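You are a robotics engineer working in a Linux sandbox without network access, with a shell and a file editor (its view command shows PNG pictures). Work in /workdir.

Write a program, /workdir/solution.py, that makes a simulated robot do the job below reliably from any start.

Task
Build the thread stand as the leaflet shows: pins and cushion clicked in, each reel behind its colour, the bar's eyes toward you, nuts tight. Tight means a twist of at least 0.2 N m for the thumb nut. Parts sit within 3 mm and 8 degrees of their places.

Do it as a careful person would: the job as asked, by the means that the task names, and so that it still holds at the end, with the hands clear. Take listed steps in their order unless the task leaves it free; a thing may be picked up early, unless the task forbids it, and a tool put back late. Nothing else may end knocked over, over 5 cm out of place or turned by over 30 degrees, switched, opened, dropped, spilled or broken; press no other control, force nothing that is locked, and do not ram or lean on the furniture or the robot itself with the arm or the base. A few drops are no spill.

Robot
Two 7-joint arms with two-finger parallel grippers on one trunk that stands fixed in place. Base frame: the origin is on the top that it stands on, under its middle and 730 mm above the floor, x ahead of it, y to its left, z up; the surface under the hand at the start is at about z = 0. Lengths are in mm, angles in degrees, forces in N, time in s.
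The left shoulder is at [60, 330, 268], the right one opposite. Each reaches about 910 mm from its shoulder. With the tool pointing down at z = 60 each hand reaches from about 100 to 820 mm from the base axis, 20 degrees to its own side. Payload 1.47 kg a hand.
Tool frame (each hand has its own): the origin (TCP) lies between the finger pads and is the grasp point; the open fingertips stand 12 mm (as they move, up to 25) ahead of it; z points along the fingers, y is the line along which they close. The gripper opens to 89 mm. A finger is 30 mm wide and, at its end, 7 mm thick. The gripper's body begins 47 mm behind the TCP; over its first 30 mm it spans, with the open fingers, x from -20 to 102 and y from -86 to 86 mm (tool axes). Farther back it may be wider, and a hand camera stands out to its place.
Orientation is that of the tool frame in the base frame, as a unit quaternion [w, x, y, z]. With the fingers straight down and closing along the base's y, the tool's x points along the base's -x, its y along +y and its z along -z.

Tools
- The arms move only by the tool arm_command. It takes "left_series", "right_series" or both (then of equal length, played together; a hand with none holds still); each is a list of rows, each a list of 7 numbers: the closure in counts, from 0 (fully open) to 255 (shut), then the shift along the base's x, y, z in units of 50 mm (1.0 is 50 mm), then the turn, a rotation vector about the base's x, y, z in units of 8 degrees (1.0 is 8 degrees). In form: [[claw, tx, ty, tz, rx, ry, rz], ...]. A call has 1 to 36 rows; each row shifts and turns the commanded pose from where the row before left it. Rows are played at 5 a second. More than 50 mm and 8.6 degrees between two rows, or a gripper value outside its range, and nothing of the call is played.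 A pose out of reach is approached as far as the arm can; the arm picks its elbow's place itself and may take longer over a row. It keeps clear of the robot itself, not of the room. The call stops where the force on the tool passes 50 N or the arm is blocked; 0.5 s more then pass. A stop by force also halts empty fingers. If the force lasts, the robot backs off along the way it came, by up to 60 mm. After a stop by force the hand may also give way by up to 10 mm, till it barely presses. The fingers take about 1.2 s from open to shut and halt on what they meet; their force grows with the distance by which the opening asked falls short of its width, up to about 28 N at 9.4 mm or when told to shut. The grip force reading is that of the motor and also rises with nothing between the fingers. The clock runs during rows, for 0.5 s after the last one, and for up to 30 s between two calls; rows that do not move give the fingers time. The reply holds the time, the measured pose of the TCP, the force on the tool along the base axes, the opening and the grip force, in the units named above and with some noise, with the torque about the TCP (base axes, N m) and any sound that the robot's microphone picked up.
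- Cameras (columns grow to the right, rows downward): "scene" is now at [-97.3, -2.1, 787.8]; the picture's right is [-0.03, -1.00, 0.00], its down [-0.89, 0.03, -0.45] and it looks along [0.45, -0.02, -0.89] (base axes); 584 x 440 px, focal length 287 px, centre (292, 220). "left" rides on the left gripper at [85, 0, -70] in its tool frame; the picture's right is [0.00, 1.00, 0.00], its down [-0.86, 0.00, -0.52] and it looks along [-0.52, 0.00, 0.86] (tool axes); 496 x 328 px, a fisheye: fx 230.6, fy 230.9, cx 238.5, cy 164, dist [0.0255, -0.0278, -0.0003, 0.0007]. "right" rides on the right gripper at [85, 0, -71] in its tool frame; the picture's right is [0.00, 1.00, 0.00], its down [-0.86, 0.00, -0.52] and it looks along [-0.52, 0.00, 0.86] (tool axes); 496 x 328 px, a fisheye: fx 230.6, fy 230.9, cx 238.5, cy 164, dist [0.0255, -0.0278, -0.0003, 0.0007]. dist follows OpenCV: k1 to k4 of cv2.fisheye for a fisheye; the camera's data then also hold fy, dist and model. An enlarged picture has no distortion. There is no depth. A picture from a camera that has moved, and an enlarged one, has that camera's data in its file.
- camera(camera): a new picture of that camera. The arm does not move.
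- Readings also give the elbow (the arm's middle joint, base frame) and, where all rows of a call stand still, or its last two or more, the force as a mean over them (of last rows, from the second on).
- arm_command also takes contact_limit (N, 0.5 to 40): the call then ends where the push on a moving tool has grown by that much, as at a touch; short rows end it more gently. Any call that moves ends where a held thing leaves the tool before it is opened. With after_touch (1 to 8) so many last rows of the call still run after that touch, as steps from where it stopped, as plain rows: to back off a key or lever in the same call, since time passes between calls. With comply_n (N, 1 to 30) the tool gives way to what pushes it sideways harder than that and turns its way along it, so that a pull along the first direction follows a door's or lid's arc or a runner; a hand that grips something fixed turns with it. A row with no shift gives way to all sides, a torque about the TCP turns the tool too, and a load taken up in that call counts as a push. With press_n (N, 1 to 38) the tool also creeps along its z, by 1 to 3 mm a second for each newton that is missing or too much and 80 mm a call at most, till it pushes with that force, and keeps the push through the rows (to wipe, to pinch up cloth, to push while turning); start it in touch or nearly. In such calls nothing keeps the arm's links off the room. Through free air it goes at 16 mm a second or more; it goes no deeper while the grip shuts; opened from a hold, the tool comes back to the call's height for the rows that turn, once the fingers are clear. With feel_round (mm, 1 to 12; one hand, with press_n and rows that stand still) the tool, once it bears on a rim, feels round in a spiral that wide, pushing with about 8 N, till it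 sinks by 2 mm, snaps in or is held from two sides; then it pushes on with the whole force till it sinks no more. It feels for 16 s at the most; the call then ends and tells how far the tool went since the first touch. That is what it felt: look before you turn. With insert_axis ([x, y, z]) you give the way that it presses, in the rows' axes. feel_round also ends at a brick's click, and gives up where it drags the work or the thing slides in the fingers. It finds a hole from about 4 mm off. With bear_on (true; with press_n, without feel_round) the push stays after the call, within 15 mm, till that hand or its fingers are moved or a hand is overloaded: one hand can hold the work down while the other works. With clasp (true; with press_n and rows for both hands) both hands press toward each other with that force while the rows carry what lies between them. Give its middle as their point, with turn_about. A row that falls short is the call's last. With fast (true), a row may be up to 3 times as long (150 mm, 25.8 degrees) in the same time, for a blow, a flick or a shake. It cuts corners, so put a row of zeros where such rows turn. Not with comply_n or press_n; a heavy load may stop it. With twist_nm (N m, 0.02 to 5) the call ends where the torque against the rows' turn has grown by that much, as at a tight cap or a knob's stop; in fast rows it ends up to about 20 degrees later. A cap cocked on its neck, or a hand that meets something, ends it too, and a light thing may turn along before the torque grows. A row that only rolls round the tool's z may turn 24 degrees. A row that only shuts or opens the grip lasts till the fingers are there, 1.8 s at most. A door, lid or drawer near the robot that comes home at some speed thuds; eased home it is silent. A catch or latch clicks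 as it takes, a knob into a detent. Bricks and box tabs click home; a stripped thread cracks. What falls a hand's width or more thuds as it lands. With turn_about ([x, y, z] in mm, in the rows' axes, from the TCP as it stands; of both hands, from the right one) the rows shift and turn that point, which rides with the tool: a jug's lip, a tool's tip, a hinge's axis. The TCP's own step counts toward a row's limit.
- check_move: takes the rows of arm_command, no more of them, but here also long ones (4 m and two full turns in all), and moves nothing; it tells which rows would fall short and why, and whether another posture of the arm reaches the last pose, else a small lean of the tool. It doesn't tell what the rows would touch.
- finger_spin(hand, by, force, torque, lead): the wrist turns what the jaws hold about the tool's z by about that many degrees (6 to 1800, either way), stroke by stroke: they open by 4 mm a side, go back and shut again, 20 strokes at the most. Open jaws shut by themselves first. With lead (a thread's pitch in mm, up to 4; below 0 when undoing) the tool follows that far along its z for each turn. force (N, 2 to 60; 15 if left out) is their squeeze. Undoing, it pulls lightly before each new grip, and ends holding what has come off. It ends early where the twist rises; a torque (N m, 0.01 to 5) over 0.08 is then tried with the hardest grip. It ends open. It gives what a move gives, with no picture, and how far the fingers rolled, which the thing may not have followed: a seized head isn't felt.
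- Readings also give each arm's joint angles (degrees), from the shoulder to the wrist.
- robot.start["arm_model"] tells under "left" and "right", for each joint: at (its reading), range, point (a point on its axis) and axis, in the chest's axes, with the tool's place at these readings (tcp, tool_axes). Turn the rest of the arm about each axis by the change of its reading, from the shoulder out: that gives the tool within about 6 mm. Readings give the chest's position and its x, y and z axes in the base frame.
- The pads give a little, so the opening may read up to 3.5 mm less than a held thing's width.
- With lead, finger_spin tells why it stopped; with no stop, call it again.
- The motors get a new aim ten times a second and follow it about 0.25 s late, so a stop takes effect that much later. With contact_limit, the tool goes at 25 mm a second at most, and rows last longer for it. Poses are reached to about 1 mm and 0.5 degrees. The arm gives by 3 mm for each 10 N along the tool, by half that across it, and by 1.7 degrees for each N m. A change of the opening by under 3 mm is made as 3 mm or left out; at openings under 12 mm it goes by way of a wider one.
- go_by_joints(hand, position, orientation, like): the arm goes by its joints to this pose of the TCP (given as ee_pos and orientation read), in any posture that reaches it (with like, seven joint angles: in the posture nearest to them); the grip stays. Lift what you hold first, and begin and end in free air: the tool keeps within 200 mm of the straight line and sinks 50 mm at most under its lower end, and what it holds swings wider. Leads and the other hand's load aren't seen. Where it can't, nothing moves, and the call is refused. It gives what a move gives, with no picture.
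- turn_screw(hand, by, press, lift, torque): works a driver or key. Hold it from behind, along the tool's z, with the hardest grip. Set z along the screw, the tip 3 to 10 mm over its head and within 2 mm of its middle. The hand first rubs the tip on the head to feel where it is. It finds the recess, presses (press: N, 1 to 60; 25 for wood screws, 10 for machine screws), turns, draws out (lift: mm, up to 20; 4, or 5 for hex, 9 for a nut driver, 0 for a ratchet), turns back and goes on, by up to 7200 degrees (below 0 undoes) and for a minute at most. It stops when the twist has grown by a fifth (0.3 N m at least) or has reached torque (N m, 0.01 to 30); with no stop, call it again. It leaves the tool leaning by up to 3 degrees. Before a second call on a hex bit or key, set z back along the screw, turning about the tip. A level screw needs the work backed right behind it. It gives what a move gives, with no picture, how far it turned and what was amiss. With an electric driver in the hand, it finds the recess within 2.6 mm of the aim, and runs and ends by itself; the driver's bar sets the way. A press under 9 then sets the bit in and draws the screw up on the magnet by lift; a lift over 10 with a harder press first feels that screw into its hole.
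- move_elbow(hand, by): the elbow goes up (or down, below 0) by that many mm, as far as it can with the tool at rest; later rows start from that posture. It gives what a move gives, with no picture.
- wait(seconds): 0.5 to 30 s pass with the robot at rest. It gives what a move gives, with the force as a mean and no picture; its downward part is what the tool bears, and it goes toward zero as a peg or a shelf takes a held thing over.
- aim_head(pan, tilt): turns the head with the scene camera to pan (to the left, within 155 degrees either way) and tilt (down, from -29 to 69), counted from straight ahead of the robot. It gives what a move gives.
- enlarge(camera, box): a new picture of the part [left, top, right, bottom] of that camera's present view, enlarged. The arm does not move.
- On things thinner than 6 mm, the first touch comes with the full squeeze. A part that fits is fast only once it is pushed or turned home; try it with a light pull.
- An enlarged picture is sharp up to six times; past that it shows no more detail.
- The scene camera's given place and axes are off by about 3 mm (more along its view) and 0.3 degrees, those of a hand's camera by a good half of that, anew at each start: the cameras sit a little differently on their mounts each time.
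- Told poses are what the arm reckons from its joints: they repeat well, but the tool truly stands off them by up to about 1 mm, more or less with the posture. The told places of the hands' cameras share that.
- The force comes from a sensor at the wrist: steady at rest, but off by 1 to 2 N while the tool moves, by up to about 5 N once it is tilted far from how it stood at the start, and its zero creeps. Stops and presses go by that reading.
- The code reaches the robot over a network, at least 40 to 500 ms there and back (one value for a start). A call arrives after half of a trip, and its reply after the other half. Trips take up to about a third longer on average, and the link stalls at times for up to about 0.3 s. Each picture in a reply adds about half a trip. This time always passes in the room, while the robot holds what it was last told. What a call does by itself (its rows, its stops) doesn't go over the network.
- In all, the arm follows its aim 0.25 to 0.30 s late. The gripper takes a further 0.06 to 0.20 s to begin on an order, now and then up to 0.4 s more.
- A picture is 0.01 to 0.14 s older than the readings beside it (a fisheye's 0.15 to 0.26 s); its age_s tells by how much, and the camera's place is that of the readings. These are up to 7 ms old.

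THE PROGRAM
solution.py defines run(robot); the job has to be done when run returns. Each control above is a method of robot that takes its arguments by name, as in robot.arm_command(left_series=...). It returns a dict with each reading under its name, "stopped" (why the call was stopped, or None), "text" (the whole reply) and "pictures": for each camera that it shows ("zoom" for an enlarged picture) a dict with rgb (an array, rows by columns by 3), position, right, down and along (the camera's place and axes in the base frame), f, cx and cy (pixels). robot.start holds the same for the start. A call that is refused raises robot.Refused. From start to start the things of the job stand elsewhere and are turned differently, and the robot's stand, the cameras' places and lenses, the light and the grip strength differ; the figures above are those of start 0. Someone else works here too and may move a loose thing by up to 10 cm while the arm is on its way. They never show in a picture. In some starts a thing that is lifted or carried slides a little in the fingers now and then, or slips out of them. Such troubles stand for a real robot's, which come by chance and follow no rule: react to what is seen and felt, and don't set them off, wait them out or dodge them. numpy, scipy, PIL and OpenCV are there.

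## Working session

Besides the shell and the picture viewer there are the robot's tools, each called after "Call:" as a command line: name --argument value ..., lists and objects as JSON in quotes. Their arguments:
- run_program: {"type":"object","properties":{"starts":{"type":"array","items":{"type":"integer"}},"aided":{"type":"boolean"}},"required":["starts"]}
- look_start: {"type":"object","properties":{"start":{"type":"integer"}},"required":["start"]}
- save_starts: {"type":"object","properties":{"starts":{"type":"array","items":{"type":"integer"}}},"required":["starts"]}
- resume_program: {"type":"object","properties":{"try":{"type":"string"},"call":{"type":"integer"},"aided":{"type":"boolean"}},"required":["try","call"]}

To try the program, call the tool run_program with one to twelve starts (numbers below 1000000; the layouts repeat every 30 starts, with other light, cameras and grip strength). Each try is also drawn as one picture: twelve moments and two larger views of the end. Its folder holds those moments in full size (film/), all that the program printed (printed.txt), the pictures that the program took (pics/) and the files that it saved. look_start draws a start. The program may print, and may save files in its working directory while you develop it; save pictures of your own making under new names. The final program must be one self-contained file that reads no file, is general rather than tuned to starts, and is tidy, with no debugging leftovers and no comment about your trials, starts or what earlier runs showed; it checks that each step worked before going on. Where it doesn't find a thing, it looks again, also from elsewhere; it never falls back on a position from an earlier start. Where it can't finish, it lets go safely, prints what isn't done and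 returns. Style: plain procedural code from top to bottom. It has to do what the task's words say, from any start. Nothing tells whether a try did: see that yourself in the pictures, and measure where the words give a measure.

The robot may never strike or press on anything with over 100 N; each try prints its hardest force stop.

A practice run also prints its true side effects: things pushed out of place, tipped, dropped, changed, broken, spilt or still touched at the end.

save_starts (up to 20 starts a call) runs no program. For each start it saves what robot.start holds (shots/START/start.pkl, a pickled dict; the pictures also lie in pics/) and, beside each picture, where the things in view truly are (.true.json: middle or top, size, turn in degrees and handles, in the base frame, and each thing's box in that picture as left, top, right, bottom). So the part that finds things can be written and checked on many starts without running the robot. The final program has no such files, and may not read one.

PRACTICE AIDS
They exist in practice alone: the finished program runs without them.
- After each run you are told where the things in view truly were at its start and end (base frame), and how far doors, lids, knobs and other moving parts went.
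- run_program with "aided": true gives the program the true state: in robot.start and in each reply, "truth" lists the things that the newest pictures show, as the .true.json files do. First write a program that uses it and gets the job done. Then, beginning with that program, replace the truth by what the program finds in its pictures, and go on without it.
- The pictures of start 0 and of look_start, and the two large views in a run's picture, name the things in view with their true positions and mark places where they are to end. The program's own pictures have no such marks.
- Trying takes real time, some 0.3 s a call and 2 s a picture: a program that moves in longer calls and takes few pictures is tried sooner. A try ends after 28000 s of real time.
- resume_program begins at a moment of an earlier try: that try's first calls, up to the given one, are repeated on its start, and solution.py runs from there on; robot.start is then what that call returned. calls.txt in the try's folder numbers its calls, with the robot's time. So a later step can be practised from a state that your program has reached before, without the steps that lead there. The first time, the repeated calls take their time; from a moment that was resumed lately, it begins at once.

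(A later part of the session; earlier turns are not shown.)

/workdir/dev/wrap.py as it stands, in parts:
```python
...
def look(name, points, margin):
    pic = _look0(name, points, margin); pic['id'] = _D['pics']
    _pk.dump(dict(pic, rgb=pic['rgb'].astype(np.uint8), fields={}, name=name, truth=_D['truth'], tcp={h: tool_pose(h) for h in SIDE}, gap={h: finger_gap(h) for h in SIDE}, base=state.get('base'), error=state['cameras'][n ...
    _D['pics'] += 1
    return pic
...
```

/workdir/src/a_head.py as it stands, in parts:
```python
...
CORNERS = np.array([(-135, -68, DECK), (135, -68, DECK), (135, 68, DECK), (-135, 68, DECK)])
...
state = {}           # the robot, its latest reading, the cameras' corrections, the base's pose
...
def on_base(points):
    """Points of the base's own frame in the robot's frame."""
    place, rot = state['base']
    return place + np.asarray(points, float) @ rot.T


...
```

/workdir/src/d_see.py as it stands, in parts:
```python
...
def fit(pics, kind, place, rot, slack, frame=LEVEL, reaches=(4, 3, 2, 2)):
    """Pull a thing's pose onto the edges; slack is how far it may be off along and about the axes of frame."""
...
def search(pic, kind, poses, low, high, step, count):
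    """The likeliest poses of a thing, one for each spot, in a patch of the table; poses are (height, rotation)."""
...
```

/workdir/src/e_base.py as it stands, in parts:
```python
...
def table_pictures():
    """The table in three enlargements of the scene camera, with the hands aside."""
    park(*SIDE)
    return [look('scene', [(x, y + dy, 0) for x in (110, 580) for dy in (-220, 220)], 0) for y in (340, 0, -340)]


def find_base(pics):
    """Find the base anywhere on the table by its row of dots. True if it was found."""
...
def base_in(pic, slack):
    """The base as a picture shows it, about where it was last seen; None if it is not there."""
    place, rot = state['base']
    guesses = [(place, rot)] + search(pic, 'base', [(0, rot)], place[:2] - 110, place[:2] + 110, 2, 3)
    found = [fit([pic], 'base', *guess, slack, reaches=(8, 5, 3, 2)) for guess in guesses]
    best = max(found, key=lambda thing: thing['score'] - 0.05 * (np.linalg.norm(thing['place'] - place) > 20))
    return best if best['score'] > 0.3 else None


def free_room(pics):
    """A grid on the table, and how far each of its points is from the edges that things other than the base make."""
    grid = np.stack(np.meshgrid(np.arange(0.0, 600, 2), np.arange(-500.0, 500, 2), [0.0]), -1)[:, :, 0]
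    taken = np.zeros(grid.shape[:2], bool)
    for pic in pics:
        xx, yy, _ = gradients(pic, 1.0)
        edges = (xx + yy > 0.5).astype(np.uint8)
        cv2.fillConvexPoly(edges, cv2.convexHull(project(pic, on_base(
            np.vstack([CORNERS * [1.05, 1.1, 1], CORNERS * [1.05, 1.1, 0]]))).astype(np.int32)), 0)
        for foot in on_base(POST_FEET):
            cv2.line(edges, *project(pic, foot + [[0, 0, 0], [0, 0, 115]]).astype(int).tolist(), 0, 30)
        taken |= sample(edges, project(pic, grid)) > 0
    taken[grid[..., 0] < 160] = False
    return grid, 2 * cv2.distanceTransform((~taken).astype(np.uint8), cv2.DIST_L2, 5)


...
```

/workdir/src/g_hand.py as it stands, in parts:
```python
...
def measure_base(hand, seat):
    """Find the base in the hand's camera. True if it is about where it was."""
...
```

```bash
cd /workdir; cat src/f_find.py src/g_hand.py src/h_run.py
```

```text
# ---------------------------------------------------------------- finding the parts

def upright(thing):
    return thing['rot'][2, 2] > 0.85


def resting_poses(kind):
    """The heights and rotations in which a loose part may rest: standing, or lying in any direction."""
    standing, lying = {'pin': (44, 12), 'reel': (29, 22), 'thimble': (14, 13), 'cushion': (29, 24), 'nut': (14, 18)}[kind]
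    return [(standing, LEVEL)], [(lying, spin(yaw * UP) @ spin([0, 90, 0])) for yaw in range(0, 360, 15)]


def fit_resting(pic, kind, place, rot, lift, reaches=(8, 5, 3, 2)):
    """Fit a part that rests on something; lift is how much its height is in doubt."""
    level = rot[2, 2] > 0.85
    thing = fit([pic], kind, place, rot, [3, 3, lift, 0, 0, 5 if kind == 'bar' or not level else 0], reaches=reaches)
    sight = (pic['eye'] - thing['place']) @ thing['rot']
    return dict(thing, camera=pic['camera'], tint=skin_tint(pic, thing), end_on=np.hypot(*sight[:2]) < 0.27 * abs(sight[2]))


def fit_near(pic, thing, reach, lift):
    """The best fit of a part within reach of where it was last seen."""
    kind, place = thing['kind'], thing['place']
    turns = (0,) if upright(thing) and kind != 'bar' else (-2, 0, 2) if kind == 'bar' else (-14, -7, 0, 7, 14)
    poses = [(place[2], spin(turn * UP) @ thing['rot']) for turn in turns]
    guesses = search(pic, kind, poses, place[:2] - reach, place[:2] + reach, 1, 3) + [(place, thing['rot'])]
    return max((fit_resting(pic, kind, *guess, lift) for guess in guesses), key=lambda found: found['score'])


def plausible(thing):
    """Whether a find has its kind's colour and is not a part that is already in its place."""
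    red, yellow = thing['tint']
    coloured = {'pin': yellow < 0.55, 'thimble': yellow < 0.55, 'cushion': red > 0.45 > yellow - 0.2,
                'nut': yellow > 0.65, 'reel': not thing['end_on'], 'bar': True}[thing['kind']]
    return coloured and all(np.linalg.norm((on_base(seat['at']) - thing['place'])[:2]) > 9 for seat in seats
                            if seat['done'] and seat['kind'] != 'bar' or seat['done'] and thing['kind'] == 'bar')


def find_parts(pics, kind, poses, wanted):
    """Up to so many parts of a kind; a find that is not clear is looked at again in a closer picture."""
    finds = []
    for pic in pics:
        guesses = (search_by_marks(pic, 'bar', 'hole', np.array([(-115, 0, 26), (115, 0, 26)]), 1) if kind == 'bar'
                   else search(pic, kind, poses, *TABLE, 2, wanted + 8))
        finds += [fit_resting(pic, kind, place + 20 * UP * (kind == 'bar'), rot, 0, (3, 2)) for place, rot in guesses]
    found, tried = [], []
    for thing in sorted(filter(plausible, finds), key=lambda find: -find['score']):
        if len(found) == wanted or len(tried) > wanted + 4 or thing['score'] < 0.35:
            break
        if (any(np.linalg.norm((thing['place'] - other['place'])[:2]) < 15 for other in found + things)
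                or any(np.linalg.norm(thing['place'] - other['place']) < 15 and thing['camera'] == other['camera']
                       for other in tried)):
            continue
        tried.append(thing)
        if thing['score'] < 0.72:
            thing = fit_near(look(thing['camera'], thing['place'], 140 if kind == 'bar' else 45), thing, 5, 0)
        if thing['score'] > (0.4 if kind == 'bar' else 0.58) and plausible(thing):
            found.append(thing)
    return found


def survey():
    """Look over the table from the head and from both hands for the parts that are not yet in their places."""
    pics = table_pictures()
    if not find_base(pics):
        return False
    state['room'] = free_room(pics)
    pics += [look(hand, [(x, SIDE[hand] * y, 20) for x in (170, 490) for y in (200, 440)], 0) for hand in SIDE]
    things.clear()
    for kind in ('bar', 'reel', 'cushion', 'nut', 'pin', 'thimble'):
        for poses in [None] if kind == 'bar' else resting_poses(kind):
            wanted = (sum(seat['kind'] == kind and not seat['done'] for seat in seats)
                      - sum(thing['kind'] == kind for thing in things))
            if wanted:
                things.extend(find_parts(pics, kind, poses, wanted))
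    return True


def part_for(seat):
    """The loose part that belongs in a seat: a reel by its colour, else the one with most room round it."""
    loose = [thing for thing in things if thing['kind'] == seat['kind']]
    if seat['kind'] != 'reel':
        return max(loose, key=lambda thing: (upright(thing), -thing['place'][0]), default=None)
    free = [other for other in seats if other['kind'] == 'reel' and not other['done']]
    unlike = np.array([[np.linalg.norm(other['tint'] - thing['tint']) for other in free] for thing in loose])
    pairs = zip(*linear_sum_assignment(unlike.reshape(len(loose), len(free)) ** 2))
    return next((loose[k] for k, n in pairs if free[n] is seat), None)


# ---------------------------------------------------------------- room for the hand

def obstacles(without=None):
    """Points on the robot's own columns, on the base, on the parts that sit on it and on the loose parts."""
    place, rot = state['base']
    return np.vstack([ring(radius, (x, y, z), 12)[:, :3] for x, y, radius in COLUMNS for z in range(20, 400, 40)]
                     + [surface('base', place, rot)]
                     + [surface(seat['kind'], on_base(seat['at']), rot) for seat in seats if seat['done']]
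                     + [surface(thing['kind'], thing['place'], thing['rot']) for thing in things if thing is not without])


def clearance(points, place, rot, gap):
    """How far these points stay from the fingers, their brackets, the gripper's body, the camera and the wrist."""
    x, y, z = ((points - place) @ rot).T
    boxes = [(-15, 15, gap / 2 + 7, TIP), (-15, 15, gap / 2 + 17, TIP - 22),
             (-20, 20, max(50, gap / 2 + 42), TIP - 59), (-20, 102, 50, -47), (-55, 102, 60, -90)]
    return min(np.max([back - x, x - front, np.abs(y) - side, z - end], axis=0).min() for back, front, side, end in boxes)


def roomiest(hand, poses, gap, points):
    """Of these poses (place, yaw, lean), the one that leaves most room on the way down and suits the arm best."""
    def merit(pose):
        place, yaw, lean = pose
        rot = tool_rot(yaw, lean)
        roll = abs(wrap(wrist_roll(hand, place, yaw) - 10))
        cramped = max(0, FOLDED - 8 - np.linalg.norm(from_shoulder(hand, place - WRIST * rot[:, 2])))
        balked = sum(max(0, 1 - abs(wrap(2 * (yaw - other))) / 90) + (abs(wrap(yaw - other)) < 40) for other in state['balked'])
        room = min(clearance(points, place + up * UP, rot, gap) for up in (0, 25, 50))
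        return min(room, 9) - 0.01 * roll - 0.5 * max(roll - 135, 0) - 0.2 * abs(lean) - cramped - 5 * balked

    return max(poses, key=merit)


# ---------------------------------------------------------------- taking a part

def holds(hand, kind):
    return abs(finger_gap(hand) - PARTS[kind]['width'] + 1) < 3.2


def grip_pose(hand, thing, yaw):
    """The pose that takes an upright part with this yaw; near the shoulder it leans, so that the arm can fold to it."""
    way = from_shoulder(hand, thing['place'])
    outward = np.cos(np.radians(yaw + 180 - heading(way)))
    lean = float(np.clip(-max(0, FOLDED - np.linalg.norm(way)) / 4.6 / outward, -23, 23))
    tips = thing['place'] + (PARTS[thing['kind']]['grip'] - TIP) * UP
    return tips - tool_rot(yaw, lean) @ [-0.3 * lean, 0, TIP], yaw, lean


def best_grip(hand, thing):
    """The roomiest grip; for the bar, the one that leaves the wrist within its range at both ends of the way."""
    if thing['kind'] != 'bar':
        poses = [grip_pose(hand, thing, yaw) for yaw in range(0, 360, 6)]
        return roomiest(hand, poses, PARTS[thing['kind']]['opening'], obstacles(thing))
    ends = (thing['place'], heading(thing['rot'][:, 0])), (state['base'][0], heading(state['base'][1][:, 0]))
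    flip = min((0, 180), key=lambda flip: max(abs(wrap(wrist_roll(hand, place, yaw + flip) - 5)) for place, yaw in ends))
    return grip_pose(hand, thing, ends[0][1] + flip)


def look_closely(hand, thing):
    """Hover over a part and find it in the hand's camera. True if it is there."""
    kind, part = thing['kind'], PARTS[thing['kind']]
    for _ in range(3):
        place, yaw, lean = best_grip(hand, thing)
        if not travel(hand, place + (part['half'] + TIP - part['grip'] + (65 if kind == 'bar' else 22)) * UP, yaw, lean):
            state['balked'].append(yaw)
            return False
        span = 115 * thing['rot'][:, 0] if kind == 'bar' else 0.6 * part['half'] * UP
        found = fit_near(look(hand, [thing['place'] - span, thing['place'] + span], 36), thing, 20, 3)
        if found['score'] < 0.4:
            return False
        moved = np.linalg.norm((found['place'] - thing['place'])[:2])
        thing.update(place=found['place'], rot=found['rot'])
        if moved < 8:
            return True
    return False


def pick(hand, thing):
    """Take an upright part and lift it. True if the hand holds it."""
    kind, part = thing['kind'], PARTS[thing['kind']]
    set_gap(part['opening'], hand)
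    if not look_closely(hand, thing):
        return False
    yaw = aims[hand]['yaw']
    if kind == 'bar':
        yaw += wrap(2 * (heading(thing['rot'][:, 0]) - yaw)) / 2
    place, yaw, lean = grip_pose(hand, thing, yaw)
    move(hand, place + (part['half'] + TIP - part['grip'] + 10) * UP, yaw, lean)
    settle(hand)
    if not move(hand, place, contact_limit=4):
        if tool_pose(hand)[0][2] > place[2] + 6.5:
            state['balked'].append(yaw)
            return False
        move(hand, aims[hand]['place'] + UP)
    set_gap(0, hand)
    place, rot = tool_pose(hand)
    state['held'] = (thing['place'] - place) @ rot * [1, 0, 1], rot.T @ thing['rot']
    state['taken'] = thing['place'], yaw
    if holds(hand, kind) and move(hand, aims[hand]['place'] + 14 * UP, contact_limit=8) and holds(hand, kind):
        things[:] = [other for other in things if other is not thing]
        return True
    state['balked'].append(yaw)
    set_gap(part['opening'], hand)
    return False


# ---------------------------------------------------------------- placing a part

def measure_held(hand, kind, knocked):
    """Find how the part sits between the fingers: it may have slid, and tilted if it was knocked. True if it was seen."""
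    place, rot = tool_pose(hand)
    offset, turn = state['held']
    half = PARTS[kind]['half']
    ends = [(-115, 0, 0), (90, 0, 0)] if kind == 'bar' else [(0, 0, -half), (0, 0, 0.7 * half)]
    pic = look(hand, place + (offset + np.array(ends) @ turn.T) @ rot.T, 28)
    middle = place + rot @ offset
    shifts = np.array([(x, 0, z) for x in np.arange(-8, 8.1, 0.7) for z in np.arange(-6, 22.1, 0.7)]) @ rot.T
    guesses = [(middle, rot @ turn)]
    for tilt in (0, -5, 5, -10, 10, -16, 16) if knocked else (0,):
        tilted = rot @ spin([0, tilt, 0]) @ turn
        guesses.append((middle + shifts[scan(pic, kind, tilted, middle + shifts, 0.7).argmax()], tilted))
    slack = [2, 0.5, 2, 0, 2 if knocked else 0.3, 0.3 * (kind == 'bar')]
    best = max((fit([pic], kind, *guess, slack, rot, (6, 4, 3, 2)) for guess in guesses),
               key=lambda found: found['score'] - 0.004 * np.linalg.norm(found['place'] - middle))
    if best['score'] > 0.3:
        state['held'] = (best['place'] - place) @ rot, rot.T @ best['rot']
    return best['score'] > 0.3


def measure_base(hand, seat):
    """Find the base in the hand's camera. True if it is about where it was."""
    found = base_in(look(hand, on_base(np.vstack([CORNERS * [0.8, 1, 1], seat['at']])), 10), [3, 3, 1.5, 0, 0, 1])
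    if found is None:
        return False
    moved = np.linalg.norm(found['place'] - state['base'][0])
    state['base'] = found['place'], found['rot']
    return moved < 10


def seated_pose(kind, middle, yaw):
    """The pose with about this yaw that puts the held part upright with its middle there."""
    offset, turn = state['held']
    lean = float(np.clip(np.degrees(np.arctan2(turn[0, 2], -turn[2, 2])), -28, 28))
    if kind == 'bar':
        yaw += wrap(heading(state['base'][1][:, 0]) - heading(tool_rot(yaw, lean) @ turn[:, 0]))
    half = PARTS[kind]['half']
    return middle - half * UP - tool_rot(yaw, lean) @ (offset - half * turn[:, 2]), yaw, lean


def bring(hand, seat, knocked):
    """Carry the part over its seat and line it up there by the hand's camera. True if it is lined up."""
    kind, part = seat['kind'], PARTS[seat['kind']]
    poses = [seated_pose(kind, on_base(seat['at']), yaw) for yaw in range(0, 360, 6)]
    place, yaw, lean = roomiest(hand, poses, part['opening'], obstacles())
    if not (travel(hand, place + (part['entry'] + 28) * UP, yaw, lean) and holds(hand, kind)
            and measure_base(hand, seat) and measure_held(hand, kind, knocked)):
        state['balked'].append(yaw)
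        return False
    place, yaw, lean = seated_pose(kind, on_base(seat['at']), aims[hand]['yaw'])
    move(hand, place + (part['entry'] + 4) * UP, yaw, lean, contact_limit=4)
    settle(hand)
    return holds(hand, kind)


def feel_in(hand, force):
    """Feel round for the hole and press."""
    call('arm_command', **{hand + '_series': still(hand, 3)}, press_n=force, feel_round=4, insert_axis=[0, 0, -1])
    take_aim(hand)


def insert(hand, seat):
    """Lower the part into its seat. True if it went in."""
    kind, part = seat['kind'], PARTS[seat['kind']]
    place = seated_pose(kind, on_base(seat['at']), aims[hand]['yaw'])[0]
    state['clicked'] = False
    move(hand, place - 3 * UP, contact_limit=3)
    if kind in ('pin', 'cushion'):
        feel_in(hand, 28)
        return state['clicked']
    if tool_pose(hand)[0][2] - place[2] > part['entry'] - 2.2:
        feel_in(hand, 8)
    return tool_pose(hand)[0][2] - place[2] < part['entry'] - 2.2


def screw_down(hand):
    """Turn the nut till it is tight. True if the twist has risen to what was asked."""
    for _ in range(7):
        stopped = call('finger_spin', hand=hand, by=1800, force=20, torque=0.3, lead=1.0)['stopped']
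        if stopped:
            break
    aims[hand]['claw'] = closure(finger_gap(hand))
    take_aim(hand)
    return 'torque asked' in str(stopped)


def sits(hand, seat):
    """Whether the hand's camera shows the part in its seat."""
    kind, place = seat['kind'], on_base(seat['at'])
    half = PARTS[kind]['half']
    ends = on_base(POST_FEET + 95 * UP) if kind == 'bar' else [place - half * UP, place + half * UP]
    thing = fit([look(hand, ends, 24)], kind, place, state['base'][1], [1, 1, 2, 0, 0, 0.5 * (kind == 'bar')],
                reaches=(8, 5, 3, 2))
    return thing['score'] > 0.35 and np.linalg.norm(thing['place'] - place) < 3


def put_back(hand, kind):
    """Set a held part down where it was taken."""
    place, yaw, lean = seated_pose(kind, *state['taken'])
    if travel(hand, place + 35 * UP, yaw, lean):
        move(hand, place - 2 * UP, contact_limit=3)
    set_gap(PARTS[kind]['opening'], hand)


def place_part(hand, seat):
    """Put the held part in its seat and let go. True if it sits there."""
    kind, part = seat['kind'], PARTS[seat['kind']]
    knocked, state['balked'] = False, []
    for _ in range(4):
        if bring(hand, seat, knocked):
            if insert(hand, seat):
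                fast = kind != 'nut' or screw_down(hand)
                set_gap(part['opening'], hand)
                rise(hand, seat['at'][2] + part['half'] + TIP + 20)
                return sits(hand, seat) and fast
            knocked = True
        if not holds(hand, kind):
            return False
    put_back(hand, kind)
    return False


# ---------------------------------------------------------------- the job

def fill(seat):
    """Fetch the part for a seat and put it there; after any trouble, look over the table again. True if it sits."""
    state['balked'] = []
    for attempt in range(7):
        if (attempt or part_for(seat) is None) and not survey():
            continue
        thing = part_for(seat)
        if thing is None:
            continue
        hand = 'left' if thing['place'][1] > 0 else 'right'
        park(*(other for other in SIDE if other != hand))
        if upright(thing) and pick(hand, thing) and place_part(hand, seat):
            return True
    return False


def run(robot):
    state.update(robot=robot, reading=robot.start, clicked=False)
    things.clear()
    seats[:] = [{'kind': kind, 'at': at, 'done': False} for kind, part in PARTS.items() for at in part['seats']]
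    for hand in SIDE:
        aims[hand] = {'claw': 0.0}
        take_aim(hand)
    note_cameras()
    if unfold_arms() and prepare_base():
        for seat in seats:
            seat['done'] = fill(seat)
            if not seat['done']:
                break
    park(*SIDE)
    missing = [seat['kind'] for seat in seats if not seat['done']]
    print('Not done: ' + ', '.join(missing) if missing else 'The thread stand is built.')
```

```bash
cd /workdir; grep -E "^    |===|REFUSED|EXC|real" runs/018_start0/log.txt | cut -c1-150 | head -50; ls -la --time-style=full-iso runs/018_start0/log.txt runs/018_start16/log.txt; ls -la --time-style=full-iso runs/018_start0 | head -12; ls -la --time-style=full-iso runs/018_start16 | head -12; nproc; cat dev/wrap.py dev/trace.py dev/dv.py dev/mk.sh
```

```text
    find_base True [252.5   4.6  -0.8] T [(array([254.,   7.,  64.]), 82.0, 0)]
    find_base True [242.4  -9.   -0.3] T [(array([244.,  -7.,  64.]), 2.0, 0)]
    find_base True [241.1 -12.6  -0.6] T [(array([243., -11.,  64.]), -87.0, 0)]
    base_in base [241.8 -10.5   0.1] tilt 0.1 yaw -87.1 sc 0.95   T [(array([243., -11.,  64.]), -87.0, 0)]
    base_in base [242.  -10.2   0.5] tilt 0.1 yaw -87.1 sc 0.92   T [(array([243., -11.,  64.]), -87.0, 0)]
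    base_in base [241.4 -10.9  -0.2] tilt 0.4 yaw -87.1 sc 0.98   T [(array([243., -11.,  64.]), -87.0, 0)]
    base_in base [242.6 -11.5   0.6] tilt 0.2 yaw -87.0 sc 0.77   T [(array([243., -11.,  64.]), -87.0, 0)]
    base_in base [245.3 -54.3   0.3] tilt 0.5 yaw -87.0 sc 0.92   T [(array([243., -11.,  64.]), -87.0, 0)]
    mount left False [0.0, 0.0, 0.0, 0.0, 0.0, 0.0] [241.1 -12.6  -0.6]
    find_base True [241.1 -12.6  -0.6] T [(array([243., -11.,  64.]), -87.0, 0)]
    base_in base [241.8 -10.2   0.5] tilt 0.1 yaw -87.1 sc 0.94   T [(array([243., -11.,  64.]), -87.0, 0)]
    base_in base [241.9 -10.1   0.4] tilt 0.1 yaw -87.1 sc 0.92   T [(array([243., -11.,  64.]), -87.0, 0)]
    base_in base [241.1 -11.   -0.4] tilt 0.4 yaw -87.1 sc 0.98   T [(array([243., -11.,  64.]), -87.0, 0)]
    base_in base [242.6 -11.7   0.3] tilt 0.3 yaw -87.0 sc 0.76   T [(array([243., -11.,  64.]), -87.0, 0)]
    base_in base [245.4 -54.3   0.2] tilt 0.5 yaw -87.0 sc 0.93   T [(array([243., -11.,  64.]), -87.0, 0)]
    mount left False [0.0, 0.0, 0.0, 0.0, 0.0, 0.0] [241.1 -12.6  -0.6]
    find_base True [241.1 -12.6  -0.6] T [(array([243., -11.,  64.]), -87.0, 0)]
    base_in base [241.7 -10.1   0.4] tilt 0.0 yaw -87.1 sc 0.94   T [(array([243., -11.,  64.]), -87.0, 0)]
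    base_in base [241.5 -10.    0.4] tilt 0.1 yaw -87.1 sc 0.90   T [(array([243., -11.,  64.]), -87.0, 0)]
    base_in base [241.4 -10.8  -0.5] tilt 0.4 yaw -87.1 sc 0.98   T [(array([243., -11.,  64.]), -87.0, 0)]
    base_in base [242.6 -11.7   0.7] tilt 0.2 yaw -87.1 sc 0.76   T [(array([243., -11.,  64.]), -87.0, 0)]
    base_in base [245.5 -54.5   0.2] tilt 0.5 yaw -87.0 sc 0.94   T [(array([243., -11.,  64.]), -87.0, 0)]
    mount left False [0.0, 0.0, 0.0, 0.0, 0.0, 0.0] [241.1 -12.6  -0.6]
    find_base True [241.1 -12.6  -0.6] T [(array([243., -11.,  64.]), -87.0, 0)]
    base_in base [241.5  -9.9   0.2] tilt 0.0 yaw -87.0 sc 0.94   T [(array([243., -11.,  64.]), -87.0, 0)]
    base_in base [242.  -10.    0.4] tilt 0.1 yaw -87.1 sc 0.93   T [(array([243., -11.,  64.]), -87.0, 0)]
    base_in base [241.5 -10.8  -0.5] tilt 0.4 yaw -87.1 sc 0.98   T [(array([243., -11.,  64.]), -87.0, 0)]
    base_in base [242.8 -11.7   0.5] tilt 0.2 yaw -87.1 sc 0.77   T [(array([243., -11.,  64.]), -87.0, 0)]
    base_in base [245.2 -54.2   0.1] tilt 0.5 yaw -87.0 sc 0.91   T [(array([243., -11.,  64.]), -87.0, 0)]
    mount left False [0.0, 0.0, 0.0, 0.0, 0.0, 0.0] [241.1 -12.6  -0.6]
real 206.52501606941223 cpu 25.311546132
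-rw-r--r-- 1 agent agent 16808 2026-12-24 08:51:44.072041840 +0000 runs/018_start0/log.txt
-rw-r--r-- 1 agent agent 11639 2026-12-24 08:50:10.184046056 +0000 runs/018_start16/log.txt
total 29624
drwxr-xr-x  4 agent agent    4096 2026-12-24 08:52:02.956040992 +0000 .
drwxr-xr-x 33 agent agent    4096 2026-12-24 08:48:16.736051151 +0000 ..
-rw-r--r--  1 agent agent    2468 1970-01-01 00:00:00.000000000 +0000 calls.txt
drwxr-xr-x  2 agent agent    4096 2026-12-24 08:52:02.944040992 +0000 film
-rw-r--r--  1 agent agent 1385310 1970-01-01 00:00:00.000000000 +0000 film.png
-rw-r--r--  1 agent agent   16808 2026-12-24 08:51:44.072041840 +0000 log.txt
-rw-r--r--  1 agent agent  773888 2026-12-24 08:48:27.744599894 +0000 p000.pkl
-rw-r--r--  1 agent agent  773888 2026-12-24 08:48:28.559274050 +0000 p001.pkl
-rw-r--r--  1 agent agent  773888 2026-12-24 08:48:29.264395884 +0000 p002.pkl
-rw-r--r--  1 agent agent  774047 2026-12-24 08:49:02.201993467 +0000 p003.pkl
-rw-r--r--  1 agent agent  774047 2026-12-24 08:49:02.861753059 +0000 p004.pkl
total 25060
drwxr-xr-x  4 agent agent    4096 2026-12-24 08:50:20.712045583 +0000 .
drwxr-xr-x 33 agent agent    4096 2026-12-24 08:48:16.736051151 +0000 ..
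-rw-r--r--  1 agent agent    1747 1970-01-01 00:00:00.000000000 +0000 calls.txt
drwxr-xr-x  2 agent agent    4096 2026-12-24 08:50:20.700045584 +0000 film
-rw-r--r--  1 agent agent 1366936 1970-01-01 00:00:00.000000000 +0000 film.png
-rw-r--r--  1 agent agent   11639 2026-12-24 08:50:10.184046056 +0000 log.txt
-rw-r--r--  1 agent agent  773888 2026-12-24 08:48:24.543332421 +0000 p000.pkl
-rw-r--r--  1 agent agent  773888 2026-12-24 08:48:25.060135891 +0000 p001.pkl
-rw-r--r--  1 agent agent  773888 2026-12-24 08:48:25.552050755 +0000 p002.pkl
-rw-r--r--  1 agent agent  741377 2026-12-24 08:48:30.752574902 +0000 p003.pkl
-rw-r--r--  1 agent agent  741377 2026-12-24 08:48:33.916054811 +0000 p004.pkl
2


# ================= practice wrapper (never part of the final program)
import pickle as _pk, time as _tm, traceback as _tb
np.set_printoptions(precision=1, suppress=True, linewidth=220)
_L = open('log.txt', 'w'); _D = {'n': 0, 'pics': 0, 'truth': None}
def _log(*a): print(*a, file=_L, flush=True)
def _truth(name): return [(np.array(t['centre'], float), t['yaw'], t['tilt']) for t in (_D['truth'] or []) if t['name'] == name]
_call0 = call
def call(control, **a):
    import inspect
    who = '<'.join(f.function for f in inspect.stack(0)[1:5] if f.function not in ('play', 'move', 'run', '_run0', 'look', '<module>', '_look0', '<genexpr>', 'swing', 'fill') and not f.function.startswith('_'))
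    try: r = _call0(control, **a)
    except Exception as e:
        _log('REFUSED', control, who, e); raise
    _D['n'] += 1
    if r.get('truth') is not None: _D['truth'] = r['truth']['things'] if isinstance(r['truth'], dict) else r['truth']
    hs = [h for h in SIDE if h + '_series' in a or a.get('hand') == h]
    ex = [l for l in r['text'].split('\n') if not l.startswith(('left_', 'right_', 'time_s', 'chest', 'head', 'left joints allow', 'right joints allow', 'stopped', 'truth', 'picture'))]
    s = f"{_D['n']:3d} {state['reading']['time_s']:6.1f} {control[:3]} {who}"
    if control == 'enlarge': s += f" {a['camera']} p{_D['pics']:03d}"; ex = []
    for h in hs:
        p, R = tool_pose(h); J = r[h + '_joint angles']
        s += f" | {h[0]} {p} d{p - aims[h].get('place', p)} y{wrap(heading(R[:, 1]) - 90):.0f} g{r[h + '_finger_gap']} F{np.array(r[h + '_contact_force'])} J3 {J[2]:.0f} J7 {J[6]:.0f} E{np.array(r[h + '_elbow']).round().astype(int)}"
    _log(s, (r.get('stopped') or '').split(';')[0].replace('the force on the tool changed by as much as was asked', 'touch')[:150], [e[:200] for e in ex] or '')
    return r
_look0 = look
def look(name, points, margin):
    pic = _look0(name, points, margin); pic['id'] = _D['pics']
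    _pk.dump(dict(pic, rgb=pic['rgb'].astype(np.uint8), fields={}, name=name, truth=_D['truth'], tcp={h: tool_pose(h) for h in SIDE}, gap={h: finger_gap(h) for h in SIDE}, base=state.get('base'), error=state['cameras'][name]['error']), open(f"p{_D['pics']:03d}.pkl", 'wb'))
    _D['pics'] += 1
    return pic
_run0 = run
def run(robot):
    t0 = _tm.time()
    _D['truth'] = robot.start.get('truth')
    try: _run0(robot)
    except Exception: _tb.print_exc(file=_L); _L.flush(); print('EXC', _tb.format_exc()[-120:])
    _log('real', _tm.time() - t0, 'cpu', _tm.process_time())


# ---- practice tracing
def _t(t): return f"{t['kind']} {t['place']} tilt {np.degrees(np.arccos(np.clip(t['rot'][2,2],-1,1))):.1f} yaw {heading(t['rot'][:,0] if t['rot'][2,2]>.85 else t['rot'][:,2]):.1f} sc {t['score']:.2f} {t.get('camera','')[:1]} {'' if t.get('tint') is None else np.round(t["tint"].astype(float),2).tolist()}"
_NAME = {'pin': 'reel pin', 'reel': 'cotton reel', 'cushion': 'pin cushion', 'thimble': 'thimble', 'nut': 'thumb nut', 'bar': 'guide bar', 'base': 'thread stand base'}
def _near(kind, p):
    T = _truth(_NAME[kind])
    return min(T, key=lambda t: np.linalg.norm(t[0] - p)) if T else None
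def _wrapf(name, after):
    f = globals()[name]
    def _g(*a, **k):
        r = f(*a, **k)
        try: after(r, *a, **k)
        except Exception as e: _log('trace error', name, repr(e))
        return r
    globals()[name] = _g
_wrapf('fit_near', lambda r, pic, t, *a: _log('    near', _t(r), 'was', t['place'], f"{t['score']:.2f}", 'T', _near(t['kind'], r['place'])))
_wrapf('base_in', lambda r, *a: _log('    base_in', r and _t(r), 'T', _truth(_NAME['base'])))
_wrapf('find_base', lambda r, *a: _log('    find_base', r, state.get('base', [0])[0], 'T', _truth(_NAME['base'])))
_wrapf('learn_mount', lambda r, n, *a: _log('    mount', n, r, state['cameras'][n]['error'].round(2).tolist(), state['base'][0]))
_wrapf('survey', lambda r: [_log('    S', _t(t)) for t in things])
def _held(r, hand, kind, knocked):
    p, R = tool_pose(hand); o, T = state['held']
    _log('    held', r, kind, 'off', o, 'tilt', f"{np.degrees(np.arctan2(T[0, 2], -T[2, 2])):.1f}", f"lean {aims[hand]['lean']:.1f} sc {_D.get('best', 0):.2f}", 'Toff', (_near(kind, p + R @ o) or [p])[0] @ R - p @ R, 'Ttilt', (_near(kind, p + R @ o) or [0, 0, None])[2]); _D['best'] = 0
_wrapf('measure_held', _held)
def _fit(r, *a, **k):
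    _D['last'] = r
    if r['kind'] != 'base' and len(a) > 5: _D['best'] = max(_D.get('best', 0), r['score'])
_wrapf('fit', _fit)
_wrapf('sits', lambda r, hand, seat: _log('    sits', r, _t(_D['last']), 'd', _D['last']['place'] - on_base(seat['at']), 'T', _near(seat['kind'], on_base(seat['at']))))
_wrapf('insert', lambda r, hand, seat: _log('    insert', r, seat['kind'], f"short {tool_pose(hand)[0][2] - seated_pose(seat['kind'], on_base(seat['at']), aims[hand]['yaw'])[0][2]:.1f}"))
_wrapf('pick', lambda r, hand, t: _log('    pick', r, t['kind']))
def _fill(r, seat):
    _log('=== fill', r, seat['kind'], seat['at'], 'call', _D['n'])
    _pk.dump(({k: v for k, v in state.items() if k not in ('robot', 'reading')}, aims, things, [dict(s, done=s['done'] or (s is seat and r)) for s in seats], _D['n'], _D['pics']), open(f"state{_D['n']:04d}.pkl", 'wb'))
_wrapf('fill', _fill)
import sys,pickle,glob,time,numpy as np,cv2
for _f in sorted(glob.glob('/workdir/src/[a-z]_*.py')): exec(compile(open(_f).read(),_f,'exec'))
np.set_printoptions(precision=2,suppress=True,linewidth=170)
def conv(raw,c=None):
    A=np.array([raw['right'],raw['down'],raw['along']],float).T; e=np.array(raw['position'],float)
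    if c is not None: e=e+A@c[:3]; A=A@spin(c[3:6])
    return dict(rgb=raw['rgb'].astype(np.float32),eye=e,axes=A,f=raw['f'],centre=np.array([raw['cx'],raw['cy']],float),fields={},fingers=None,camera='scene',tcp=raw.get('tcp'))
def load(n,c=None):
    p=pickle.load(open('/workdir/runs/'+n+'.pkl','rb'))
    if 'eye' not in p: return conv(p,c)
    p['rgb']=p['rgb'].astype(np.float32); n=p['name']; p.setdefault('camera',n); p.setdefault('fingers',(*p['tcp'][n],p['gap'][n]) if n in SIDE else None); return p
def truth(pic,name): return [(np.array(t['centre'],float),t['yaw'],t['tilt']) for t in (pic['truth'] or []) if t['name']==name]
def draw(pic,items,scale=2,crop=True):
    im=cv2.resize(pic['rgb'][:,:,::-1].astype(np.uint8),None,fx=scale,fy=scale,interpolation=cv2.INTER_CUBIC); U=[]
    for t in items:
        u=project(pic,open_outline(pic,t['kind'],t['place'],t['rot'])[0])*scale; U.append(u)
        for a in u: cv2.circle(im,(int(a[0]),int(a[1])),1 if crop else 0,(255,255,0),-1)
    if crop and U:
        U=np.vstack(U); c=(U.min(0)+U.max(0))/2; w=min((U.max(0)-U.min(0)).max()/2*1.15+8,700)
        im=cv2.getRectSubPix(im,(int(2*w),int(2*w)),(int(c[0]),int(c[1])))
    return im
def mont(ims,name='o',cols=4,cell=450,texts=None):
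    out=[]
    for i,im in enumerate(ims):
        s=cell/max(im.shape[:2]); im=cv2.resize(im,None,fx=s,fy=s,interpolation=cv2.INTER_AREA if s<1 else cv2.INTER_CUBIC)
        if texts: cv2.putText(im,texts[i],(3,13),0,0.45,(0,255,255),1)
        out.append(im)
    rows=[]
    for i in range(0,len(out),cols):
        H=max(m.shape[0] for m in out[i:i+cols]); row=np.zeros((H,cols*cell,3),np.uint8)
        for j,m in enumerate(out[i:i+cols]): row[:m.shape[0],j*cell:j*cell+m.shape[1]]=m
        rows.append(row)
    cv2.imwrite('/workdir/pics/'+name+'.png',np.vstack(rows))
#!/bin/bash
# mk.sh [dev file ...] : sources + optional practice files
cd /workdir; cat src/[a-z]_*.py "$@" > solution.py; python -c "import ast;ast.parse(open('solution.py').read())"; python -m pyflakes solution.py 2>/dev/null | head; wc -l solution.py
```

```bash
cd /workdir; python - <<'E'
import re
p='src/e_base.py'; s=open(p).read()
old=s[s.index("    guesses = [(place, rot)] + search(pic, 'base'"):s.index("def free_room")]
new="""    guesses = [(place, rot)] + search(pic, 'base', [(0, rot)], place[:2] - 18, place[:2] + 18, 1.5, 2)
    best = max((fit([pic], 'base', *guess, slack, reaches=(8, 5, 3, 2)) for guess in guesses), key=lambda thing: thing['score'])
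    return best if best['score'] > 0.45 else None


"""
s=s.replace(old,new); open(p,'w').write(s)
p='src/g_hand.py'; s=open(p).read()
old=s[s.index("def measure_base"):s.index("def seated_pose")]
new='''def measure_base(hand, seat):
    """Find the base in the hand's camera; if it is not about where it was, find it anew from the head and say so."""
    found = base_in(look(hand, on_base(np.vstack([CORNERS * [0.8, 1, 1], seat['at']])), 10), [3, 3, 1.5, 0, 0, 1])
    if found is None:
        find_base(table_pictures())
        return False
    state['base'] = found['place'], found['rot']
    return True


'''
s=s.replace(old,new); open(p,'w').write(s)
E
dev/mk.sh dev/wrap.py dev/trace.py
```

```text
1078 solution.py
```

Call:
run_program --starts '[0,16,22,28]' --aided true

```text
start 0: the program ran to its end; ended at 1384 s after 671 calls; force stops 0; side effects: none; picture: runs/019_start0/film.png
truly, at the start (base frame, mm): thread stand base middle [254.0, 7.0, 64.0], turned 82.0 degrees; cotton reel middle [275.0, 224.0, 30.0], turned 4.0 degrees; cotton reel middle [210.0, 283.0, 30.0], turned 4.0 degrees; cotton reel middle [335.0, 228.0, 30.0], turned 4.0 degrees; cotton reel middle [215.0, 219.0, 30.0], turned 4.0 degrees; cotton reel middle [330.0, 292.0, 30.0], turned 4.0 degrees; cotton reel middle [270.0, 287.0, 30.0], turned 4.0 degrees; thimble middle [316.0, -376.0, 11.0], turned 131.0 degrees; guide bar middle [305.0, -220.0, 20.0], turned 0.0 degrees; reel pin middle [200.0, -265.0, 45.0], turned 0.0 degrees; reel pin middle [200.0, -310.0, 45.0], turned 0.0 degrees; reel pin middle [235.0, -265.0, 45.0], turned 0.0 degrees; reel pin middle [235.0, -310.0, 45.0], turned 0.0 degrees; reel pin middle [270.0, -265.0, 45.0], turned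 0.0 degrees; reel pin middle [270.0, -310.0, 45.0], turned 0.0 degrees; pin cushion middle [319.0, -288.0, 30.0], turned 0.0 degrees
truly, at the end (base frame, mm): thread stand base middle [244.0, -11.0, 64.0], turned -87.0 degrees; cotton reel middle [209.0, 94.0, 43.0], turned -36.0 degrees; cotton reel middle [211.0, 50.0, 43.0], turned -29.0 degrees; cotton reel middle [213.0, 8.0, 43.0], turned -31.0 degrees; cotton reel middle [214.0, -35.0, 43.0], turned -43.0 degrees; cotton reel middle [217.0, -78.0, 43.0], turned -61.0 degrees; cotton reel middle [219.0, -121.0, 43.0], turned -55.0 degrees; thimble middle [287.0, -53.0, 27.0], turned -123.0 degrees; guide bar middle [306.0, -221.0, 20.0], turned 0.0 degrees; reel pin middle [211.0, 51.0, 42.0], turned -112.0 degrees; reel pin middle [209.0, 94.0, 42.0], turned -96.0 degrees; reel pin middle [213.0, 8.0, 42.0], turned -105.0 degrees; reel pin middle [215.0, -35.0, 42.0], turned 42.0 degrees; reel pin middle [217.0, -77.0, 42.0], turned 1.0 degrees; reel pin middle [219.0, -120.0, 42.0], turned 66.0 degrees; pin cushion middle [320.0, -289.0, 30.0], turned 0.0 degrees
Not done: thimble, cushion, bar, nut, nut

start 16: the program ran to its end; ended at 787 s after 429 calls; force stops 0; side effects: none; picture: runs/019_start16/film.png
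truly, at the start (base frame, mm): thread stand base middle [352.0, 6.0, 64.0], turned -98.0 degrees; cotton reel middle [375.0, 223.0, 30.0], turned 0.0 degrees; cotton reel middle [315.0, 287.0, 30.0], turned 0.0 degrees; cotton reel middle [435.0, 223.0, 30.0], turned 0.0 degrees; cotton reel middle [315.0, 223.0, 30.0], turned 0.0 degrees; cotton reel middle [435.0, 287.0, 30.0], turned 0.0 degrees; cotton reel middle [375.0, 287.0, 30.0], turned 0.0 degrees; thimble middle [392.0, -391.0, 11.0], turned 108.0 degrees; guide bar middle [405.0, -220.0, 20.0], turned 0.0 degrees; reel pin middle [300.0, -265.0, 45.0], turned 0.0 degrees; reel pin middle [300.0, -310.0, 45.0], turned 0.0 degrees; reel pin middle [335.0, -265.0, 45.0], turned 0.0 degrees; reel pin middle [335.0, -310.0, 45.0], turned 0.0 degrees; reel pin middle [370.0, -265.0, 45.0], turned 0.0 degrees; reel pin middle [370.0, -310.0, 45.0], turned 0.0 degrees; pin cushion middle [419.0, -288.0, 30.0], turned 0.0 degrees
truly, at the end (base frame, mm): thread stand base middle [352.0, 6.0, 64.0], turned -98.0 degrees; cotton reel middle [375.0, 223.0, 30.0], turned 0.0 degrees; cotton reel middle [315.0, 287.0, 30.0], turned 0.0 degrees; cotton reel middle [435.0, 223.0, 30.0], turned 0.0 degrees; cotton reel middle [315.0, 223.0, 30.0], turned 0.0 degrees; cotton reel middle [435.0, 287.0, 30.0], turned 0.0 degrees; cotton reel middle [375.0, 287.0, 30.0], turned 0.0 degrees; thimble middle [392.0, -391.0, 11.0], turned 108.0 degrees; guide bar middle [405.0, -220.0, 20.0], turned 0.0 degrees; reel pin middle [331.0, 74.0, 42.0], turned -94.0 degrees; reel pin middle [337.0, 117.0, 42.0], turned 43.0 degrees; reel pin middle [335.0, -265.0, 45.0], turned 0.0 degrees; reel pin middle [347.0, -275.0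, 24.0], turned -27.0 degrees; reel pin middle [370.0, -264.0, 45.0], turned -1.0 degrees; reel pin middle [370.0, -310.0, 45.0], turned 0.0 degrees; pin cushion middle [419.0, -288.0, 30.0], turned 0.0 degrees
Not done: pin, pin, pin, pin, reel, reel, reel, reel, reel, reel, thimble, cushion, bar, nut, nut

start 22: the program ran to its end; ended at 1160 s after 541 calls; force stops 0; side effects: none; picture: runs/019_start22/film.png
truly, at the start (base frame, mm): thread stand base middle [346.0, -6.0, 64.0], turned -138.0 degrees; cotton reel middle [375.0, 223.0, 30.0], turned 0.0 degrees; cotton reel middle [315.0, 287.0, 30.0], turned 0.0 degrees; cotton reel middle [435.0, 223.0, 30.0], turned 0.0 degrees; cotton reel middle [315.0, 223.0, 30.0], turned 0.0 degrees; cotton reel middle [435.0, 287.0, 30.0], turned 0.0 degrees; cotton reel middle [375.0, 287.0, 30.0], turned 0.0 degrees; thimble middle [390.0, -388.0, 11.0], turned 19.0 degrees; guide bar middle [411.0, -205.0, 19.0], turned -10.0 degrees; reel pin middle [300.0, -265.0, 45.0], turned 0.0 degrees; reel pin middle [300.0, -310.0, 45.0], turned 0.0 degrees; reel pin middle [335.0, -265.0, 45.0], turned 0.0 degrees; reel pin middle [335.0, -310.0, 45.0], turned 0.0 degrees; reel pin middle [370.0, -265.0, 45.0], turned 0.0 degrees; reel pin middle [370.0, -310.0, 45.0], turned 0.0 degrees; pin cushion middle [419.0, -288.0, 30.0], turned 0.0 degrees
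truly, at the end (base frame, mm): thread stand base middle [344.0, -6.0, 64.0], turned -93.0 degrees; cotton reel middle [319.0, 105.0, 44.0], turned -2.0 degrees; cotton reel middle [317.0, 60.0, 44.0], turned -10.0 degrees; cotton reel middle [316.0, 17.0, 43.0], turned -36.0 degrees; cotton reel middle [312.0, -26.0, 43.0], turned -40.0 degrees; cotton reel middle [309.0, -66.0, 43.0], turned -57.0 degrees; cotton reel middle [308.0, -112.0, 43.0], turned -31.0 degrees; thimble middle [390.0, -388.0, 11.0], turned 19.0 degrees; guide bar middle [411.0, -205.0, 19.0], turned -9.0 degrees; reel pin middle [317.0, 60.0, 43.0], turned 43.0 degrees; reel pin middle [319.0, 105.0, 43.0], turned -113.0 degrees; reel pin middle [315.0, 18.0, 42.0], turned 47.0 degrees; reel pin middle [313.0, -25.0, 42.0], turned 54.0 degrees; reel pin middle [307.0, -111.0, 42.0], turned 55.0 degrees; reel pin middle [310.0, -67.0, 42.0], turned 65.0 degrees; pin cushion middle [419.0, -288.0, 30.0], turned 0.0 degrees
Not done: thimble, cushion, bar, nut, nut

start 28: the program ran to its end; ended at 254 s after 133 calls; force stops 0; side effects: none; picture: runs/019_start28/film.png
truly, at the start (base frame, mm): thread stand base middle [364.0, 155.0, 64.0], turned 17.0 degrees; cotton reel middle [375.0, 323.0, 30.0], turned 0.0 degrees; cotton reel middle [315.0, 387.0, 30.0], turned 0.0 degrees; cotton reel middle [435.0, 323.0, 30.0], turned 0.0 degrees; cotton reel middle [315.0, 323.0, 30.0], turned 0.0 degrees; cotton reel middle [435.0, 387.0, 30.0], turned 0.0 degrees; cotton reel middle [375.0, 387.0, 30.0], turned 0.0 degrees; thimble middle [375.0, -291.0, 11.0], turned -98.0 degrees; guide bar middle [405.0, -120.0, 20.0], turned 0.0 degrees; reel pin middle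 [300.0, -165.0, 45.0], turned 0.0 degrees; reel pin middle [300.0, -210.0, 45.0], turned 0.0 degrees; reel pin middle [335.0, -165.0, 45.0], turned 0.0 degrees; reel pin middle [335.0, -210.0, 45.0], turned 0.0 degrees; reel pin middle [370.0, -165.0, 45.0], turned 0.0 degrees; reel pin middle [370.0, -210.0, 45.0], turned 0.0 degrees; pin cushion middle [419.0, -188.0, 30.0], turned 0.0 degrees
truly, at the end (base frame, mm): thread stand base middle [377.0, 107.0, 64.0], turned -86.0 degrees; cotton reel middle [375.0, 323.0, 30.0], turned 0.0 degrees; cotton reel middle [315.0, 387.0, 30.0], turned 0.0 degrees; cotton reel middle [435.0, 323.0, 30.0], turned 0.0 degrees; cotton reel middle [315.0, 323.0, 30.0], turned 0.0 degrees; cotton reel middle [435.0, 387.0, 30.0], turned 0.0 degrees; cotton reel middle [375.0, 387.0, 30.0], turned 0.0 degrees; thimble middle [375.0, -291.0, 11.0], turned -98.0 degrees; guide bar middle [405.0, -120.0, 20.0], turned 0.0 degrees; reel pin middle [300.0, -165.0, 45.0], turned 0.0 degrees; reel pin middle [300.0, -210.0, 45.0], turned -63.0 degrees; reel pin middle [335.0, -165.0, 45.0], turned 0.0 degrees; reel pin middle [335.0, -210.0, 45.0], turned 0.0 degrees; reel pin middle [370.0, -165.0, 45.0], turned 0.0 degrees; reel pin middle [370.0, -210.0, 45.0], turned 0.0 degrees; pin cushion middle [419.0, -188.0, 30.0], turned 0.0 degrees
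EXC k.py", line 53, in _answer
Refused: row 1 steps farther than a row can; nothing moved
```

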